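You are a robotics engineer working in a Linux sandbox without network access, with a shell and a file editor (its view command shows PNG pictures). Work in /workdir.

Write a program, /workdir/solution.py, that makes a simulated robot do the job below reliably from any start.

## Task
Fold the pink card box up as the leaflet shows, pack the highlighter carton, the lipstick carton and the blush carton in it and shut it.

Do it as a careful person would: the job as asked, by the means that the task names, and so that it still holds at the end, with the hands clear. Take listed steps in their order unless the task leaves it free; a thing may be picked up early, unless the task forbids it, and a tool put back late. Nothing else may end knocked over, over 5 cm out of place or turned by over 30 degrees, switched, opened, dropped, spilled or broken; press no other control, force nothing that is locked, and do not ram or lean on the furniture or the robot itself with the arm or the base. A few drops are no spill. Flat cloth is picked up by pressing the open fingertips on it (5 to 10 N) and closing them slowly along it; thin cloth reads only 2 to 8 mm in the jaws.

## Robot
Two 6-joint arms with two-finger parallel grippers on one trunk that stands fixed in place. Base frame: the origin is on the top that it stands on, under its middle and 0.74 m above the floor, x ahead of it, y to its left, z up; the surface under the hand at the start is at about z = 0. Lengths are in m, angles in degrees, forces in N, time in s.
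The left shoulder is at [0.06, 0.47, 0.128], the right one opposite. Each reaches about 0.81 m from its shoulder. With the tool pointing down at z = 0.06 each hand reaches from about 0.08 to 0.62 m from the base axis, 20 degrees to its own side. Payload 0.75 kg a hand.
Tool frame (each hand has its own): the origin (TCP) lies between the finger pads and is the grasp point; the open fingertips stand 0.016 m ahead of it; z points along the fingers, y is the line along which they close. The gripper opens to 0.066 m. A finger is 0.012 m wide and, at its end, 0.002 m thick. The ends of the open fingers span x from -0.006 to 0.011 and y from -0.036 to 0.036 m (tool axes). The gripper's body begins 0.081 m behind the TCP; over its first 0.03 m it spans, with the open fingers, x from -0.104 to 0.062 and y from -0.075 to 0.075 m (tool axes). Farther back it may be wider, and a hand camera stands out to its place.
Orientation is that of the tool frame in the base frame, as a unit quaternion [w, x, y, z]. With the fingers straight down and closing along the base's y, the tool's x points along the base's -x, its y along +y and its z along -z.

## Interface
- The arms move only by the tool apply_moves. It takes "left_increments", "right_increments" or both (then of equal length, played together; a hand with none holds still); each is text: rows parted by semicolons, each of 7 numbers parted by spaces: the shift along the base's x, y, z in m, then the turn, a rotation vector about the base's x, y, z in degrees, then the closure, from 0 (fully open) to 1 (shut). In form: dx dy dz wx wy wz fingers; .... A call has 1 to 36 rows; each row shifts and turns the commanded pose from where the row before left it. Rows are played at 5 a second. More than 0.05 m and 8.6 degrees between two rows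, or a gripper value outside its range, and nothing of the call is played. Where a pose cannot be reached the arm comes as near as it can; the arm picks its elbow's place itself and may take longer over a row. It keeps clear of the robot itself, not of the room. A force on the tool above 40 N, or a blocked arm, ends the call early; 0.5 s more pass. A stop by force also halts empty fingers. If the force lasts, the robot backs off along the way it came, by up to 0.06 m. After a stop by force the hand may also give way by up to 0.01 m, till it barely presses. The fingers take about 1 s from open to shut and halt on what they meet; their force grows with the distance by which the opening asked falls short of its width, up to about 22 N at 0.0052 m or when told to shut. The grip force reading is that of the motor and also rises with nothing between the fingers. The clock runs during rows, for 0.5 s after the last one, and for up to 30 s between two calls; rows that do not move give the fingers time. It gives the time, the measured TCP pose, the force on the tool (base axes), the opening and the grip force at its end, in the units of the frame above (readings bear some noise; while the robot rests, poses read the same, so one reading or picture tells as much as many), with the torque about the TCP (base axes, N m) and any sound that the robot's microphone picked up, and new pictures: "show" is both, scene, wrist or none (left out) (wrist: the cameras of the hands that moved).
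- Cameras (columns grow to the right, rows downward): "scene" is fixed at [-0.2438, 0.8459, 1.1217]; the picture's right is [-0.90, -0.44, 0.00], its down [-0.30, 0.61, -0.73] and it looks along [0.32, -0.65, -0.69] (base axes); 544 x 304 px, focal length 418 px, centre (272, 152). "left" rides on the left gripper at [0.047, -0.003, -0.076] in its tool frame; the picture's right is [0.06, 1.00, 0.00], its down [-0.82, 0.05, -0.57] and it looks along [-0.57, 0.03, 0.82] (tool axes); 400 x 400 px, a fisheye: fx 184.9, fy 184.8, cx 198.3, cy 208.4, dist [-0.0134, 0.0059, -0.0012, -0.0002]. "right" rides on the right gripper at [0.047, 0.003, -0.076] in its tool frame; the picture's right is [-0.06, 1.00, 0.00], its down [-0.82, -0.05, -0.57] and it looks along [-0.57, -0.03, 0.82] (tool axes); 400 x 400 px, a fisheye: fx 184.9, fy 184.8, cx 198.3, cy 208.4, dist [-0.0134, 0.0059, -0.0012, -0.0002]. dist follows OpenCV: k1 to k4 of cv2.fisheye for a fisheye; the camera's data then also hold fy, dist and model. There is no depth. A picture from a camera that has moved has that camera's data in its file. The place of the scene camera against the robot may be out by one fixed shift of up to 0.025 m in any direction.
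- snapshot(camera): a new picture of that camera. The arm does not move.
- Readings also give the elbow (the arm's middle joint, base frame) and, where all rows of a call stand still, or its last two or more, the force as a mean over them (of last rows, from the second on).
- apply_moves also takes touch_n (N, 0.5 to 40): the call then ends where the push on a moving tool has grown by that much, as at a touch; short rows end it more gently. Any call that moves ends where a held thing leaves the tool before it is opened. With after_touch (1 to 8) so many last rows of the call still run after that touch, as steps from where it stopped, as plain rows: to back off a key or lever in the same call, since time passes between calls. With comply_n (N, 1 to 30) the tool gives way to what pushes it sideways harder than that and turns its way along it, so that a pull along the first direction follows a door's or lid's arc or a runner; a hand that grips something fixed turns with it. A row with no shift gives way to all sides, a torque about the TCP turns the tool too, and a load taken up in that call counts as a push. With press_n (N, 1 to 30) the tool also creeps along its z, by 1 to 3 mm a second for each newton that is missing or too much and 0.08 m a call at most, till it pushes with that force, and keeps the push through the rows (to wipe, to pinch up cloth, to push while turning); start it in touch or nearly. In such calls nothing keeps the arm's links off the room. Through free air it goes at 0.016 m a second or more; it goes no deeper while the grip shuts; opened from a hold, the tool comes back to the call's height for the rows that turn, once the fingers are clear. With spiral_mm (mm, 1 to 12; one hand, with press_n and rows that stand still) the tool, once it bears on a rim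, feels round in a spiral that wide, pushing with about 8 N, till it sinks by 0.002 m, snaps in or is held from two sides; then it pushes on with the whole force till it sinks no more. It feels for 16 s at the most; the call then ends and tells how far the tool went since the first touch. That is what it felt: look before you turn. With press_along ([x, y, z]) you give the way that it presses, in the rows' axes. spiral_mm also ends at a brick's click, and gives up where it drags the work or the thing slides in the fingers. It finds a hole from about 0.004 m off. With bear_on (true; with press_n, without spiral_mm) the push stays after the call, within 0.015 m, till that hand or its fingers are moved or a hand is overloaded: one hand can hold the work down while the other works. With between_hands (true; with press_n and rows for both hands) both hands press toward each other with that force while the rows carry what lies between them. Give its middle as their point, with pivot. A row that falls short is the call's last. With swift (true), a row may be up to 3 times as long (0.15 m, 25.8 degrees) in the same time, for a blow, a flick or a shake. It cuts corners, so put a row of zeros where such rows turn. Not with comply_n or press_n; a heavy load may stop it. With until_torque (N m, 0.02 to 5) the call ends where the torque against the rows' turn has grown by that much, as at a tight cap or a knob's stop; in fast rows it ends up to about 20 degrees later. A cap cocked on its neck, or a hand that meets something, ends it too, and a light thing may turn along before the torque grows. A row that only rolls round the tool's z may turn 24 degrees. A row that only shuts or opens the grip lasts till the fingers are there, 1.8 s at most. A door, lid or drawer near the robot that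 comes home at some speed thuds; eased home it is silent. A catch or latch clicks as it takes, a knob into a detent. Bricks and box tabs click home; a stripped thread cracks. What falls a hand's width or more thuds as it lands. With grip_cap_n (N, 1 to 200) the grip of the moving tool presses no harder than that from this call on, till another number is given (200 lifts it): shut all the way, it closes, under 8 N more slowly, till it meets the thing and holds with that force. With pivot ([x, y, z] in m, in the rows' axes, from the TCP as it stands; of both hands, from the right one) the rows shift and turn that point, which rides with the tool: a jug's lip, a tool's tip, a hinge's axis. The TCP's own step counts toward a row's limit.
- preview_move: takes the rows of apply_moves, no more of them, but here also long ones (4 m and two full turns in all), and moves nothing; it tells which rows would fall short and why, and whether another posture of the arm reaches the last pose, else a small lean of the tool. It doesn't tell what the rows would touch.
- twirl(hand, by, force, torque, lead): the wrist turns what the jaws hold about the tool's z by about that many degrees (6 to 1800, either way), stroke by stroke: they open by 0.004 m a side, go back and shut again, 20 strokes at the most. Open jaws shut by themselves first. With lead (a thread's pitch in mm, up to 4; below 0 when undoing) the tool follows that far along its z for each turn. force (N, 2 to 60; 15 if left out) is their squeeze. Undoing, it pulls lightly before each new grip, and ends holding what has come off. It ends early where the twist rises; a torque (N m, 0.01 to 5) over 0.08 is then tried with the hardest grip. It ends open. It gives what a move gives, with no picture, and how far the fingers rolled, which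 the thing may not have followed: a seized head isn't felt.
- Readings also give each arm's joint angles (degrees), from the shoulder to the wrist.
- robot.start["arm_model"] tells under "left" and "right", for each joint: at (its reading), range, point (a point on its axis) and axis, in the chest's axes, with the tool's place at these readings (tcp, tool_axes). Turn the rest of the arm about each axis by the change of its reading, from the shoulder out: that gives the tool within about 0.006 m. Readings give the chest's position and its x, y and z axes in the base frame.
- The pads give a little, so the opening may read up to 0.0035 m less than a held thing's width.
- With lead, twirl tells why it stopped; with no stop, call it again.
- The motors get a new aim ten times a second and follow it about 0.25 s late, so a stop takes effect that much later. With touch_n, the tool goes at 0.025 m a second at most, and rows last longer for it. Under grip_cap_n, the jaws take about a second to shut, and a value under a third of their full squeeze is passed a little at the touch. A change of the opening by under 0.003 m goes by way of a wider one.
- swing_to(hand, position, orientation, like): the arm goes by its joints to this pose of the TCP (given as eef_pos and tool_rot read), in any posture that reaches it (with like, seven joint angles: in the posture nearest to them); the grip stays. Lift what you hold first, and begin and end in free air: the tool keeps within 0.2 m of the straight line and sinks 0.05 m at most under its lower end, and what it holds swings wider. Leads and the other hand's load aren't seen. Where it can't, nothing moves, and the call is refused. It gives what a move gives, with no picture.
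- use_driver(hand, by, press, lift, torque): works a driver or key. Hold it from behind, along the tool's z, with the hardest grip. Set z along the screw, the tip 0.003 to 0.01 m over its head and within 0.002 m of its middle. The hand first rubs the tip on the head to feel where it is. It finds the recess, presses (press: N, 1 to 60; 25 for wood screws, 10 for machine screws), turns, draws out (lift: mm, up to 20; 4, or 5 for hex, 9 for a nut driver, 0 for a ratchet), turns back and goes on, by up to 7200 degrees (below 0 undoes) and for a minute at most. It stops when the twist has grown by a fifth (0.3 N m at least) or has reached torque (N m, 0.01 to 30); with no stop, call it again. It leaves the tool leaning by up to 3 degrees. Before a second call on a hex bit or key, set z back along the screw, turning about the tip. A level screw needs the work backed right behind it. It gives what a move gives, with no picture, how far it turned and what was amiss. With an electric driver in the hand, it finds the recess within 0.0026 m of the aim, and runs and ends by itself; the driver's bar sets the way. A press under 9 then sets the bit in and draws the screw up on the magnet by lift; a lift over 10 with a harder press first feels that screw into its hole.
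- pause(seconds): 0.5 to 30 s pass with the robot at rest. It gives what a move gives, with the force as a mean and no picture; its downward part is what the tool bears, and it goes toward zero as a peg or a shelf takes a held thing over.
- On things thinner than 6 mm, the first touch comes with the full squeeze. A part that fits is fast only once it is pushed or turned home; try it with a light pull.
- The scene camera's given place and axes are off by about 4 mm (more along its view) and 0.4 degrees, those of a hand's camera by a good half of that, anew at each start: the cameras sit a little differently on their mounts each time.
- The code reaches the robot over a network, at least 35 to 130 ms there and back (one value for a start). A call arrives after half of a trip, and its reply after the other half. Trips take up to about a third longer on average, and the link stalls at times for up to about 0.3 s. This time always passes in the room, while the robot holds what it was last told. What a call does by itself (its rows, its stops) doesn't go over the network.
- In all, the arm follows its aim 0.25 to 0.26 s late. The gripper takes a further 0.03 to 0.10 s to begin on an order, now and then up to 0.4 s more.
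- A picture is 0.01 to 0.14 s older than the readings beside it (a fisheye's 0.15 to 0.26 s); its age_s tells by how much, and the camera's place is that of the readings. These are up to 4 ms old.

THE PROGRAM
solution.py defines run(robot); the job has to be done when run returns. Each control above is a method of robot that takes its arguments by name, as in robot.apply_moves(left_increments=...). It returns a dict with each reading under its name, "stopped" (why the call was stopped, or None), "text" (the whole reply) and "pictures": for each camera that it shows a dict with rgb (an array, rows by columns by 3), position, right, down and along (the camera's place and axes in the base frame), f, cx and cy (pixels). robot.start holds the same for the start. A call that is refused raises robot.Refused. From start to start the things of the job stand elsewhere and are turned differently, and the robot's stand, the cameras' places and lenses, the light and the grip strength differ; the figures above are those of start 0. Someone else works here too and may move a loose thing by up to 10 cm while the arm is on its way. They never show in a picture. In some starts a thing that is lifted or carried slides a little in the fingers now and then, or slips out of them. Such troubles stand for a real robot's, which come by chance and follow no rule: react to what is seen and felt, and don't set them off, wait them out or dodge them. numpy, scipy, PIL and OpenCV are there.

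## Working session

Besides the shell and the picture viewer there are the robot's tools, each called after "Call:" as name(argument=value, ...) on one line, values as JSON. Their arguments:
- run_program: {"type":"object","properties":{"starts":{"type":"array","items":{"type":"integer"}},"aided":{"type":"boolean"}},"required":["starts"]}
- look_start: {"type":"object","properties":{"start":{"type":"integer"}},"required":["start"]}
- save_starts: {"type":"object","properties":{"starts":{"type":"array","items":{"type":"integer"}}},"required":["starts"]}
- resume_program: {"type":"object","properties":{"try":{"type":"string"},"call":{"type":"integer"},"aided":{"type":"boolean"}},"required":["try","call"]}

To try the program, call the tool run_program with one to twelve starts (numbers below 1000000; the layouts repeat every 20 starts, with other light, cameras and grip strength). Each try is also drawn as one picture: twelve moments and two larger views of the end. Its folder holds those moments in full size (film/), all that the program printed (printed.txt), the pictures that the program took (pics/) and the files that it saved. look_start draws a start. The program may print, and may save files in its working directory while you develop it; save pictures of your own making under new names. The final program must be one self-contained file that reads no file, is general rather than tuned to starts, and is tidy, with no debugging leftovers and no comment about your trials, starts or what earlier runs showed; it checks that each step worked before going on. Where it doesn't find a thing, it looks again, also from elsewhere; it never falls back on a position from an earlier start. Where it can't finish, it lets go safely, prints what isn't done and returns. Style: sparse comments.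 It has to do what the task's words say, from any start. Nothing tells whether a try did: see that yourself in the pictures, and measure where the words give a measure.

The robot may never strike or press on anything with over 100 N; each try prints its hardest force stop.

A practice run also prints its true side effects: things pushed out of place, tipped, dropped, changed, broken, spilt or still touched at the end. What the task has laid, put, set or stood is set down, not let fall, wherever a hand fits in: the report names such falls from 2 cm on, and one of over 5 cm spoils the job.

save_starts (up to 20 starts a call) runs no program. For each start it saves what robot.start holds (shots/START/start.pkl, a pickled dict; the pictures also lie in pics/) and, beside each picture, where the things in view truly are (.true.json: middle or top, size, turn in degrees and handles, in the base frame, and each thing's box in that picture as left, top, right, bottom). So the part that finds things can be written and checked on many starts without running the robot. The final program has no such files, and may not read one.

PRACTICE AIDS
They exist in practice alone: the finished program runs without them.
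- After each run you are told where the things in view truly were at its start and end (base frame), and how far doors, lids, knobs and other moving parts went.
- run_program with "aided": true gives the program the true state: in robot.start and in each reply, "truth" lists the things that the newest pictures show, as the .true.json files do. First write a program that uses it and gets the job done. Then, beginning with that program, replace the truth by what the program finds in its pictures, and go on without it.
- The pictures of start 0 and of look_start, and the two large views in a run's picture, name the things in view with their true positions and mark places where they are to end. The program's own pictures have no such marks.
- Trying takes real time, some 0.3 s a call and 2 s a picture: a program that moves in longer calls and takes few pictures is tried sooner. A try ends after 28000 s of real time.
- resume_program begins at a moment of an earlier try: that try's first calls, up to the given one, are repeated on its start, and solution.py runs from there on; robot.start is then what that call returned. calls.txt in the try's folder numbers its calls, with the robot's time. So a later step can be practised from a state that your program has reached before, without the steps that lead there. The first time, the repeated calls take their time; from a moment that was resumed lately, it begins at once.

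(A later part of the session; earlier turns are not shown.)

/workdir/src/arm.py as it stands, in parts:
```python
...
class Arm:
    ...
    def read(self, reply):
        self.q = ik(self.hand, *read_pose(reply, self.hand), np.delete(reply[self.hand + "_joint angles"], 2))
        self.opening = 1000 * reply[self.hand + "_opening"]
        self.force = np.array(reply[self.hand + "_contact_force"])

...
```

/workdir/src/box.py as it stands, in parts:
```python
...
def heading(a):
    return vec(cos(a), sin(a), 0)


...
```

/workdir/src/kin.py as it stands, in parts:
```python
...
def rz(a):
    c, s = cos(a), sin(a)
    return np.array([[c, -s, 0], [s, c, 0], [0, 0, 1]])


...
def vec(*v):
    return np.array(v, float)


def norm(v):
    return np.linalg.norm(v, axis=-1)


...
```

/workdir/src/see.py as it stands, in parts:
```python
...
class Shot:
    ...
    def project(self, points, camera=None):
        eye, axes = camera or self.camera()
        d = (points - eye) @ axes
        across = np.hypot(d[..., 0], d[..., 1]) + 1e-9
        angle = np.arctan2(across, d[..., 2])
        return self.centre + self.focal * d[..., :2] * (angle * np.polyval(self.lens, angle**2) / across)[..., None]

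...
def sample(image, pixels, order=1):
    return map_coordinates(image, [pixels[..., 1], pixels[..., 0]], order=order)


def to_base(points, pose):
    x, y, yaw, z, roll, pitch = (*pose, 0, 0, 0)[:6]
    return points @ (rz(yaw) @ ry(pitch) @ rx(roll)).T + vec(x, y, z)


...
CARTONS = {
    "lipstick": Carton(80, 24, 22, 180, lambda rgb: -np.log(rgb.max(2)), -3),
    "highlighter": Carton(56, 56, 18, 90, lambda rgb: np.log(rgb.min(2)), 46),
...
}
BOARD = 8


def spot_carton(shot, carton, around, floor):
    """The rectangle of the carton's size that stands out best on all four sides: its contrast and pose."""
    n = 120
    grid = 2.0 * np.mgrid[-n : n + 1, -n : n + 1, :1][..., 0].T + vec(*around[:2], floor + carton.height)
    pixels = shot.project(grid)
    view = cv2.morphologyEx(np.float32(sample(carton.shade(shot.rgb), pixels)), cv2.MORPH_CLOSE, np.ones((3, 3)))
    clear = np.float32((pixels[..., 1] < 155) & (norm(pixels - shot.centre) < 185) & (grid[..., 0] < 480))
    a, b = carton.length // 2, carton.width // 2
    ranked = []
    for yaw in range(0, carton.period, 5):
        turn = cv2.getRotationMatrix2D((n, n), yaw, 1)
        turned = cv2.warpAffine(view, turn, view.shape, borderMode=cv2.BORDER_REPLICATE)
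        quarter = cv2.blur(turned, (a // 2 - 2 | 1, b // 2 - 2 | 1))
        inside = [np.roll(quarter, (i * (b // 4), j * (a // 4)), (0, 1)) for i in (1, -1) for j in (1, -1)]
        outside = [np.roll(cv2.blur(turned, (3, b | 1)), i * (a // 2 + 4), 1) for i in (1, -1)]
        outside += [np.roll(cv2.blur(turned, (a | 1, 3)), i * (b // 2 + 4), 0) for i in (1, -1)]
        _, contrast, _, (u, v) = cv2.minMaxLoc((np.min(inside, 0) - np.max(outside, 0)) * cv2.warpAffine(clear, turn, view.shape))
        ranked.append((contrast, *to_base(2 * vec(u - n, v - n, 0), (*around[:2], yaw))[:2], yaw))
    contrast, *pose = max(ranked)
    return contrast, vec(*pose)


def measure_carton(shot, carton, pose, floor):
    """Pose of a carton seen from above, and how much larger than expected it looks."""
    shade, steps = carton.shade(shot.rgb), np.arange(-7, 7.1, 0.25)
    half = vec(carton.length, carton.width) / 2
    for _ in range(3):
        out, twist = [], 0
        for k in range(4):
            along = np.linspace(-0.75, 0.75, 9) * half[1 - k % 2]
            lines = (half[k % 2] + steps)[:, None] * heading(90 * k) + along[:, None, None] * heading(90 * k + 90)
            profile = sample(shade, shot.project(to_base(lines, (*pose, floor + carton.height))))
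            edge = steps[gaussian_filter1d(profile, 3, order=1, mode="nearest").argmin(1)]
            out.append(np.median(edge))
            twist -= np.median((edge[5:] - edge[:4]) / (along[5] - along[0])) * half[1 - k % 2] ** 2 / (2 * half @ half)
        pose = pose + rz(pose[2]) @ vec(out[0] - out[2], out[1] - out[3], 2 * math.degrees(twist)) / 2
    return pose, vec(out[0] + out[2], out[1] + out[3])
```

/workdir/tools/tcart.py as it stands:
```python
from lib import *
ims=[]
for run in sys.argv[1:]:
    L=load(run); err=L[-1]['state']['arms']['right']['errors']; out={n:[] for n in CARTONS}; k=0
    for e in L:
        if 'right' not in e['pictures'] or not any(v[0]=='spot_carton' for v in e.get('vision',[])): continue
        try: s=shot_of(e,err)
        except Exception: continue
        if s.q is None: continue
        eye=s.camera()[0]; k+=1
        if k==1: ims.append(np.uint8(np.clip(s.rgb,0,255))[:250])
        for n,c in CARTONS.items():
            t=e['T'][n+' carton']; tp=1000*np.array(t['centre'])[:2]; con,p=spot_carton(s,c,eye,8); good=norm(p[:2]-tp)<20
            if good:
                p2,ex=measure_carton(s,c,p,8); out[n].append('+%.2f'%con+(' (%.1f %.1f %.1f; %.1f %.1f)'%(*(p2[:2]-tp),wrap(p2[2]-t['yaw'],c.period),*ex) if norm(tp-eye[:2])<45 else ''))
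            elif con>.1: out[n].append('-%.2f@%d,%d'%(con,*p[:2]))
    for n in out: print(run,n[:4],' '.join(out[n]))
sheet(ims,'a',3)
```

View /workdir/v/a.png

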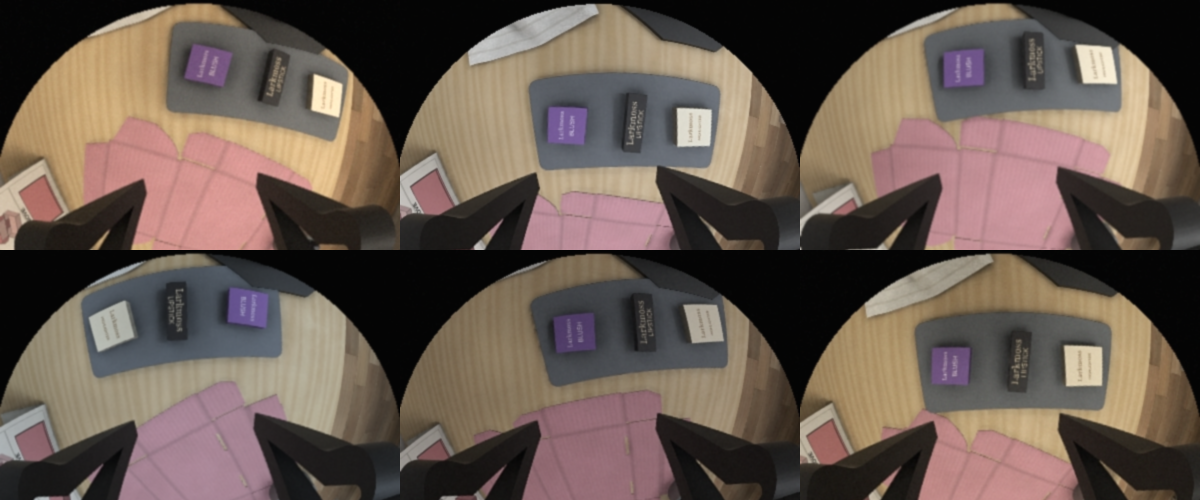

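```bash
cd /workdir && python3 - <<'E'
s=open('src/see.py').read()
s=s.replace('-np.log(rgb.max(2))','-np.log(rgb[..., 2])')
s=s.replace('''def spot_carton(''','''def unprinted(shot, carton):
    return cv2.morphologyEx(np.float32(carton.shade(shot.rgb)), cv2.MORPH_CLOSE, cv2.getStructuringElement(cv2.MORPH_ELLIPSE, (11, 11)))


def spot_carton(''')
s=s.replace('cv2.morphologyEx(np.float32(sample(carton.shade(shot.rgb), pixels)), cv2.MORPH_CLOSE, np.ones((3, 3)))','sample(unprinted(shot, carton), pixels)').replace('shade, steps = carton.shade(shot.rgb),','shade, steps = unprinted(shot, carton),')
s=s.replace('& (grid[..., 0] < 480))','& (grid[..., 0] < 480) & (norm(grid) > 100))')
open('src/see.py','w').write(s)
E
cd tools; python3 tcart.py 032_start{0,3,8,10,17,18} | grep -v blus | cut -c1-330
```

```text
032_start0 lips -0.19@41,-307 -0.20@41,-307 -0.22@-22,-448 -0.20@41,-305 -0.25@43,-308
032_start0 high +0.33 +0.33 +0.51 (-7.5 0.0 -0.3; 0.0 0.0) +0.33 +0.42
032_start3 lips +0.25 +0.49 -0.15@248,-210 +0.68 +0.39 (-2.9 1.3 -1.1; 0.5 4.8) -0.16@375,-399 -0.11@262,-222 +0.15 +0.25 -0.11@16,-263 +0.50 -0.11@15,-261 -0.23@242,-199 +0.25 -0.11@271,-259
032_start3 high +0.34 +0.63 (-5.2 3.5 -1.2; 0.5 0.5) -0.21@463,94 -0.11@325,-381 +0.33 -0.36@348,-411 -0.11@125,-239 +0.34 +0.62 (-5.0 3.4 -1.3; 0.0 0.2) +0.63 (-5.3 2.5 -1.1; 0.5 0.5) +0.62 (-5.0 3.8 -1.1; 0.5 0.5) +0.33
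032_start8 lips +0.24 +0.24 -0.11@92,-418 +0.23 +0.29
032_start8 high +0.40 +0.40 +0.56 (-2.5 1.0 -0.3; 0.0 0.8) +0.40
032_start10 lips +0.45 +0.40 -0.18@341,-328 -0.19@326,-559 -0.26@225,-328 +0.36 (6.7 1.3 0.8; -0.2 0.5) -0.11@-160,24
032_start10 high +0.40 +0.27 -0.22@312,-329 -0.16@254,-676 +0.69 +0.44 -0.24@-74,-63 -0.15@-74,-64
032_start17 lips +0.28 +0.51 -0.17@341,-519 +0.74 +0.40 (1.4 1.7 0.0; -0.2 4.5) -0.73@98,-319 +0.24
032_start17 high +0.37 +0.64 -0.15@340,-431 -0.15@165,-679 +0.39 +0.58 +0.34
032_start18 lips +0.32 (1.7 -4.1 2.4; 0.0 3.0) +0.46 -0.15@165,-223 -0.52@180,-267 -0.18@165,-278 +0.43 (0.7 -2.4 1.9; -0.8 2.0) -0.16@160,-406 -0.21@396,-396 -0.19@400,-394 -0.20@294,-245 -0.20@-18,-459 -0.81@182,-260 -0.22@-31,-439 -0.38@132,-465 -0.16@296,-620 -0.21@114,-481 -0.14@129,-469 -0.14@373,-470 -0.13@113,-279 -0.25@
032_start18 high +0.36 +0.51 (-0.1 -0.5 0.4; -0.2 -0.2) -0.13@-36,-100 +0.18 +0.35 -0.17@476,-161 -0.10@329,-392 +0.37 +0.30 -0.24@-79,-57 -0.25@-81,-61 -0.20@350,-400 -0.19@351,-400 -0.11@123,-181 -0.18@-14,-351 -0.15@15,-419 -0.15@333,-391 +0.36 +0.34 +0.21 -0.11@337,-387 +0.37
```

```bash
cd /workdir && python3 - <<'E'
s=open('src/see.py').read()
s=s[:s.index('def unprinted')]+'''def top_view(shot, carton, pose, floor, pitch):
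    """The carton's own shade over the plane of its top, with the print closed over, and where that plane is in clear view."""
    grid = to_base(pitch * np.mgrid[-VIEW : VIEW + 1, -VIEW : VIEW + 1, :1][..., 0].T, (*pose, floor + carton.height))
    pixels = shot.project(grid)
    blot = cv2.getStructuringElement(cv2.MORPH_ELLIPSE, (int(9 / pitch) | 1,) * 2)
    view = cv2.morphologyEx(np.float32(sample(carton.shade(shot.rgb), pixels)), cv2.MORPH_CLOSE, blot)
    clear = (pixels[..., 1] < 155) & (norm(pixels - shot.centre) < 185) & (grid[..., 0] < 480) & (norm(grid) > 100)
    return view, np.float32(clear)


def spot_carton(shot, carton, around, floor):
    """The rectangle of the carton's size that stands out best on all four sides: its contrast and pose."""
    images = top_view(shot, carton, (*around[:2], 0), floor, 2.0)
    a, b = carton.length // 2, carton.width // 2
    ranked = []
    for yaw in range(0, carton.period, 5):
        turn = cv2.getRotationMatrix2D((VIEW, VIEW), yaw, 1)
        view, clear = (cv2.warpAffine(image, turn, image.shape, borderMode=cv2.BORDER_REPLICATE) for image in images)
        quarter = cv2.blur(view, (a // 2 - 2 | 1, b // 2 - 2 | 1))
        inside = [np.roll(quarter, (i * (b // 4), j * (a // 4)), (0, 1)) for i in (1, -1) for j in (1, -1)]
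        outside = [np.roll(cv2.blur(view, (3, b | 1)), i * (a // 2 + 4), 1) for i in (1, -1)]
        outside += [np.roll(cv2.blur(view, (a | 1, 3)), i * (b // 2 + 4), 0) for i in (1, -1)]
        _, contrast, _, (u, v) = cv2.minMaxLoc((np.min(inside, 0) - np.max(outside, 0)) * clear)
        ranked.append((contrast, *to_base(2 * vec(u - VIEW, v - VIEW, 0), (*around[:2], yaw))[:2], yaw))
    contrast, *pose = max(ranked)
    return contrast, vec(*pose)


def measure_carton(shot, carton, pose, floor):
    """Pose of a carton seen from above, and by how much its edges lie outside the expected ones."""
    half, steps = vec(carton.length, carton.width) / 2, np.arange(-7, 7.1, 0.2)
    for _ in range(3):
        view, edges, twist = top_view(shot, carton, pose, floor, 0.5)[0], [], 0
        for k in range(4):
            along = np.linspace(-0.7, 0.7, 9) * half[1 - k % 2]
            lines = (half[k % 2] + steps)[:, None] * heading(90 * k) + along[:, None, None] * heading(90 * k + 90)
            edge = steps[gaussian_filter1d(sample(view, VIEW + 2 * lines), 4, order=1, mode="nearest").argmin(1)]
            twist -= np.median(edge[5:] - edge[:4]) / (along[5] - along[0]) * half[1 - k % 2] ** 2 / (2 * half @ half)
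            edges.append(edge)
        out = np.median(edges, 1)
        pose = pose + rz(pose[2]) @ vec(*(out[:2] - out[2:]) / 2, math.degrees(twist))
    return pose, np.array(edges)
'''
s=s.replace('BOARD = 8\n','BOARD, VIEW = 8, 120\n')
open('src/see.py','w').write(s)
s=open('tools/tcart.py').read()
s=s.replace(',*ex) if',',np.median(ex),ex.std()) if').replace("'-%.2f@%d,%d'%(con,*p[:2])","'-%.2f/%.1f'%(con,measure_carton(s,c,p,8)[1].std())").replace('con>.1:','con>.2:')
open('tools/tcart.py','w').write(s)
E
cd tools; python3 tcart.py 032_start{0,3,8,10,17,18} | cut -c1-250
```

```text
032_start0 lips +0.19 -0.22/3.2 +0.27
032_start0 high +0.43 +0.42 +0.52 (-7.4 0.1 -0.3; 0.0 0.1) +0.44 +0.42
032_start0 blus +0.41 (-6.7 -3.1 -0.1; 1.2 0.2) +0.41 (-6.8 -3.6 -0.0; 1.2 0.2) +0.42 (-6.9 -3.0 0.1; 1.2 0.3) +0.41 (-7.4 -3.9 0.2; 0.7 0.1)
032_start3 lips +0.21 +0.41 +0.72 +0.33 (-2.9 1.3 -1.2; 0.8 1.2) +0.19 +0.20 +0.43 -0.23/2.3 +0.21 +0.14
032_start3 high +0.50 +0.67 (-5.2 3.4 -1.1; 0.4 0.1) -0.24/3.4 +0.43 -0.37/2.9 +0.50 +0.62 (-5.0 3.3 -1.3; 0.1 0.1) +0.66 (-5.3 2.6 -1.0; 0.4 0.1) +0.62 (-4.9 3.9 -1.2; 0.2 0.1) +0.51
032_start3 blus +0.41 +0.31 +0.35 +0.43 +0.09 +0.43 +0.40 +0.33 +0.35 +0.41 +0.40 (-4.7 -1.3 -1.0; 0.8 0.1)
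032_start8 lips +0.20 +0.20 +0.20 +0.32
032_start8 high +0.49 +0.50 +0.56 (-2.6 1.0 -0.2; 0.2 0.2) +0.49
032_start8 blus +0.42 +0.42 +0.43 +0.43 (-0.2 -0.2 -0.5; 0.6 0.2)
032_start10 lips +0.39 +0.31 -0.29/2.7 +0.33 (6.7 1.3 0.8; 0.1 0.4)
032_start10 high +0.64 +0.28 -0.22/3.5 +0.73 +0.70 -0.23/4.7
032_start10 blus +0.39 +0.41 +0.36
032_start17 lips +0.24 +0.43 +0.79 +0.37 (1.3 1.7 -0.7; 0.8 1.5) -0.81/2.6 +0.19
032_start17 high +0.47 +0.68 +0.43 +0.60 +0.46
032_start17 blus +0.44 (-0.6 0.5 -0.3; 1.0 0.2) +0.38 +0.37 +0.44 +0.42
032_start18 lips +0.25 (1.5 -4.1 2.1; 0.6 1.2) +0.37 -0.55/2.3 +0.37 (0.2 -2.4 2.6; -0.3 1.9) -0.59/4.1 -0.25/2.9 -0.20/5.1 -0.86/1.4 -0.22/2.3 -0.42/4.0 -0.37/4.3 -0.21/3.7 -0.25/3.1 -0.23/3.9 -0.33/3.9 -0.71/2.9 +0.24 -0.58/3.1 -0.31/2.5
032_start18 high +0.54 +0.53 (-0.2 -0.5 0.3; 0.0 0.1) +0.49 +0.41 +0.37 +0.34 -0.25/4.5 -0.26/4.6 -0.21/2.5 -0.21/3.3 +0.36 +0.50 +0.49 +0.31 -0.21/3.6 +0.49
032_start18 blus +0.40 +0.30 +0.31 +0.34 +0.39 +0.40 +0.32 +0.38 +0.30 +0.41 (-0.8 -3.9 0.8; 0.8 0.2) +0.30
```

```bash
cd /workdir && ls && wc -l src/*.py
```

```text
exp
mk
mk_old
pics
pr
runs
shots
solution.py
src
start0
tools
v
  120 src/arm.py
   88 src/base0.py
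   87 src/base1.py
   55 src/box.py
   70 src/dev.py
   78 src/dev_old.py
  366 src/job.py
  119 src/kin.py
  150 src/rig.py
  279 src/see.py
 1412 total
```

```bash
cd /workdir && cat src/kin.py src/arm.py src/box.py
```

```text
import math
from collections import namedtuple
from contextlib import suppress
from functools import cached_property, partial

import cv2
import numpy as np
from scipy.ndimage import gaussian_filter, gaussian_filter1d, map_coordinates
from scipy.optimize import least_squares
from scipy.spatial.transform import Rotation

# Lengths are in mm and angles in degrees throughout.
HANDS = ("left", "right")
SIGN = {"left": 1.0, "right": -1.0}
OTHER = {"left": "right", "right": "left"}
X, Y, Z = np.eye(3)


def cos(a):
    return math.cos(math.radians(a))


def sin(a):
    return math.sin(math.radians(a))


def rx(a):
    c, s = cos(a), sin(a)
    return np.array([[1, 0, 0], [0, c, -s], [0, s, c]])


def ry(a):
    c, s = cos(a), sin(a)
    return np.array([[c, 0, s], [0, 1, 0], [-s, 0, c]])


def rz(a):
    c, s = cos(a), sin(a)
    return np.array([[c, -s, 0], [s, c, 0], [0, 0, 1]])


def rot(w):
    return cv2.Rodrigues(np.radians(np.asarray(w, float)))[0]


def rotvec(R):
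    return Rotation.from_matrix(R).as_rotvec(degrees=True)


def vec(*v):
    return np.array(v, float)


def norm(v):
    return np.linalg.norm(v, axis=-1)


def unit(v):
    v = np.asarray(v, float)
    return v / (norm(v)[..., None] + 1e-12)


def bearing(v):
    return math.degrees(math.atan2(v[1], v[0]))


def wrap(a, period=360, near=0):
    return near + (a - near + period / 2) % period - period / 2


# ---------------------------------------------------------------- arms

LINK = np.array([[0, 0, 1.0], [0, 1, 0], [-1, 0, 0]])
UPPER, FORE, HAND = vec(59.55, 0, 300), 300.0, 199.7
LIMITS = np.array([[-175, 175], [-104, 70], [14, 178], [-175, 175], [-105, 126], [-175, 175.0]])
SLACK = vec(0.18, 0.58, 0.48, 0.18, 0.18, 0.2)
SAG = vec(0, 0.4, 0.35, 0, 0.05, 0)
STROKE = 66.0


def shoulder(hand):
    return vec(60, 470 * SIGN[hand], 128)


def fk(hand, q):
    s = -SIGN[hand]
    upper = rz(s * q[0]) @ ry(q[1])
    fore = upper @ ry(q[2] - 90)
    tool = fore @ rx(s * q[3]) @ ry(q[4]) @ rx(s * q[5])
    return shoulder(hand) + upper @ UPPER + fore[:, 0] * FORE + tool[:, 0] * HAND, tool @ LINK


def ik(hand, p, R, near=None):
    s = -SIGN[hand]
    w = p - HAND * R[:, 2] - shoulder(hand)
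    a, d = norm(UPPER), norm(w)
    if d > a + FORE - 0.1:
        return None
    turn = math.degrees(math.atan2(w[1], w[0]))
    rise = math.degrees(math.atan2(w[2], math.hypot(w[0], w[1])) + math.acos((a * a + d * d - FORE**2) / (2 * a * d)))
    fore = rise - 180 + math.degrees(math.acos((a * a + FORE**2 - d * d) / (2 * a * FORE)))
    lean = math.degrees(math.atan2(UPPER[2], UPPER[0])) - rise
    M = (rz(turn) @ ry(-fore)).T @ R @ LINK.T
    first, last = math.atan2(M[1, 0], -M[2, 0]), math.atan2(M[0, 1], M[0, 2])
    bend = math.acos(min(1.0, M[0, 0]))
    q = vec(s * turn, lean, 90 - fore - lean, s * math.degrees(first), math.degrees(bend), s * math.degrees(last))
    if near is not None and abs(wrap(q[3] - near[3])) > 90:
        q[3:] = wrap(q[3] + 180), -q[4], wrap(q[5] + 180)
    return q


def in_reach(q):
    return q is not None and bool(np.all(q > LIMITS[:, 0]) and np.all(q < LIMITS[:, 1]))


def read_pose(reply, hand):
    w, x, y, z = reply[hand + "_tool_rot"]
    return 1000 * np.array(reply[hand + "_eef_pos"]), Rotation.from_quat([x, y, z, w]).as_matrix()



TIP = vec(4, 0, 15.5)
DOWN = np.diag([-1.0, 1, -1])
GIVE = vec(0.8, 0.18, 0.16, 0.85, 0.35, 2.0) / 1000


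class Trouble(Exception):
    pass


class Slip(Trouble):
    pass


class OutOfReach(Trouble):
    pass


class Way(namedtuple("Way", "at R gap finger push step", defaults=(None, None, None, 0, np.zeros(3), None))):
    """Where one fingertip (or, as finger 0, their middle) is to go and how it is to push. None keeps a value."""

    def seen_from(self, pose):
        turn = rz(pose[2])
        at = None if self.at is None else to_base(self.at, pose)
        return self._replace(at=at, R=None if self.R is None else turn @ self.R, push=turn @ self.push)


def aim(toward, tilt, camera):
    """Tool axes for a hand that leans toward one bearing and has its camera on another."""
    return rot(tilt * vec(-sin(toward), cos(toward), 0)) @ rz(camera - 180) @ DOWN


def fingertip(gap, finger):
    return TIP + finger * gap / 2 * Y


class Arm:
    """Turns wanted fingertip poses into rows, allowing for joint offsets, friction and softness."""

    def __init__(self, hand, reply):
        self.hand = hand
        self.errors, self.sag = np.zeros(12), SAG.copy()
        self.gap = STROKE
        self.sync(reply)

    def sync(self, reply):
        self.read(reply)
        self.command, self.adrift = fk(self.hand, self.q - self.droop(self.q)), True
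        self.goal = self.aimed = self.q
        self.lean, self.push = np.zeros(6), np.zeros(3)

    def read(self, reply):
        self.q = ik(self.hand, *read_pose(reply, self.hand), np.delete(reply[self.hand + "_joint angles"], 2))
        self.opening = 1000 * reply[self.hand + "_opening"]
        self.force = np.array(reply[self.hand + "_contact_force"])

    def grips(self):
        return self.gap < 1 and self.opening > 0.6

    def learn(self, gain):
        if norm(self.force) < 8 and not norm(self.push) and not self.adrift:
            self.sag += gain * np.clip(self.q - self.goal, -0.6, 0.6)

    def droop(self, q):
        stretch = (ry(q[1]) @ UPPER)[0] + FORE * sin(q[1] + q[2])
        return self.sag + vec(0, 0.003 * (stretch - 300), 0, 0, 0, 0)

    def pose(self, q):
        return fk(self.hand, q + self.errors[:6])

    def tip(self, finger=0, q=None):
        p, R = self.pose(self.q if q is None else q)
        return p + R @ fingertip(self.gap, finger)

    def joints(self, at, R, point):
        q = ik(self.hand, at - R @ point, R)
        if q is None or not in_reach(q - self.errors[:6]):
            raise OutOfReach(f"the {self.hand} hand cannot reach {np.round(at)}")
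        return q - self.errors[:6]

    def reaches(self, at, R):
        q = ik(self.hand, at - R @ TIP, R)
        return in_reach(q) and q[2] > 40

    def stance(self, at, R):
        """Tilt vector and camera bearing, the latter unwound so that the wrist never passes its stop."""
        axis = np.cross(-Z, R[:, 2])
        tilt = unit(axis) * math.degrees(math.atan2(norm(axis), -R[2, 2]))
        home = wrap(bearing(shoulder(self.hand) - at + HAND * R[:, 2]), near=90 * SIGN[self.hand])
        return vec(*tilt[:2], wrap(bearing(rot(-tilt) @ R[:, 0]), near=home))

    def plan(self, ways, step):
        q, gap, push, rows = self.goal, self.gap, self.push, []
        for way in ways:
            p0, R0 = self.pose(q)
            at0, gap0, push0 = p0 + R0 @ fingertip(gap, way.finger), gap, push
            shift = np.zeros(3) if way.at is None else way.at - at0
            stance = self.stance(at0, R0)
            turn = np.zeros(3) if way.R is None else self.stance(at0 + shift, way.R) - stance
            widen = 0 if way.gap is None else way.gap - gap0
            n = math.ceil(max(1, norm(shift) / (way.step or step), norm(turn) / 6.5, abs(widen) / 9, norm(way.push - push0) / 4))
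            for k in np.arange(1, n + 1) / n:
                gap, push = gap0 + k * widen, push0 + k * (way.push - push0)
                point = fingertip(gap, way.finger)
                *tilt, camera = stance + k * turn
                q = self.joints(at0 + k * shift, rot((*tilt, 0)) @ aim(0, 0, camera), point)
                rows.append((q, gap, push, point))
        return rows

    def row(self, q, gap, push, point):
        aimed = q.copy()
        if norm(push):
            tips = np.array([p + R @ point for p, R in (self.pose(q + d) for d in 0.01 * np.eye(7, 6))])
            aimed += GIVE * ((tips[:6] - tips[6]) @ push) / math.radians(0.01)
        self.lean = np.clip(self.lean + 3 * (aimed - self.aimed), -SLACK, SLACK)
        self.goal, self.aimed, self.gap, self.push = q, aimed, gap, push
        (p0, R0), self.command = self.command, fk(self.hand, aimed - self.droop(q) + self.lean)
        p, R = self.command
        return " ".join(f"{v:.6f}" for v in (*(p - p0) / 1000, *rotvec(R @ R0.T), np.clip(1 - gap / STROKE, 0, 1)))

# ---------------------------------------------------------------- the box
# Box frame: x runs from the middle of the base toward the lid, y to the left.

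CARD = 2.5
Panel = namedtuple("Panel", "parent hinge out outline")


def mirrored(*half):
    return [*half, *((x, -y) for x, y in reversed(half))]


def blank():
    tab = ((-174.8, 31), (-176.6, 35), (-176.6, 65), (-174.8, 69))
    panels = {
        "base": Panel(None, (0, 0), 0, mirrored((-65.5, 91), (65.5, 91))),
        "front wall": Panel("base", (-65.5, 0), 180, mirrored((-117.8, 91), (-65.5, 91))),
        "wall top": Panel("front wall", (-117.8, 0), 180, mirrored((-124.1, 88.5), (-117.8, 91))),
        "inner wall": Panel("wall top", (-124.1, 0), 180, mirrored(*tab, (-174.8, 86), (-124.1, 88.5))),
        "back wall": Panel("base", (65.5, 0), 0, mirrored((65.5, 91), (118.3, 91))),
        "lid": Panel("back wall", (118.3, 0), 0, mirrored((118.3, 87.2), (240.7, 87.2))),
        "flap": Panel("lid", (240.7, 0), 0, mirrored((240.7, 83), (285.8, 71))),
    }
    wing = ((123.7, 87.2), (127.2, 97.9), (134.6, 108.2), (150, 120), (173.4, 132.4), (218.4, 132.4), (235.7, 87.2))
    ear = ((62.8, 93.6), (62.8, 142.2), (102.2, 142.2), (122.3, 132.1), (122.3, 93.6))
    for hand, s in SIGN.items():
        side = [(-62.8, 91 * s), (-62.8, 144 * s), (62.8, 144 * s), (62.8, 91 * s)]
        panels[hand + " side"] = Panel("base", (0, 91 * s), 90 * s, side)
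        panels[hand + " wing"] = Panel("lid", (0, 87.2 * s), 90 * s, [(x, y * s) for x, y in wing])
        for end, e in (("back", 1), ("front", -1)):
            panels[f"{hand} {end} ear"] = Panel(hand + " side", (62.8 * e, 0), 90 - 90 * e, [(x * e, y * s) for x, y in ear])
    return panels


PANELS = blank()


def heading(a):
    return vec(cos(a), sin(a), 0)


def frames(angles):
    """Turn and shift that carry each panel from the flat blank to its folded place."""
    placed = {}
    for name, panel in PANELS.items():
        R0, p0 = placed.get(panel.parent, (np.eye(3), np.zeros(3)))
        R, hinge = R0 @ rot(angles.get(name, 0) * heading(panel.out - 90)), vec(*panel.hinge, CARD / 2)
        placed[name] = R, p0 + (R0 - R) @ hinge
    return placed



def on_panel(name, point, angles):
    R, p = frames(angles)[name]
    return R @ vec(*point) + p
```

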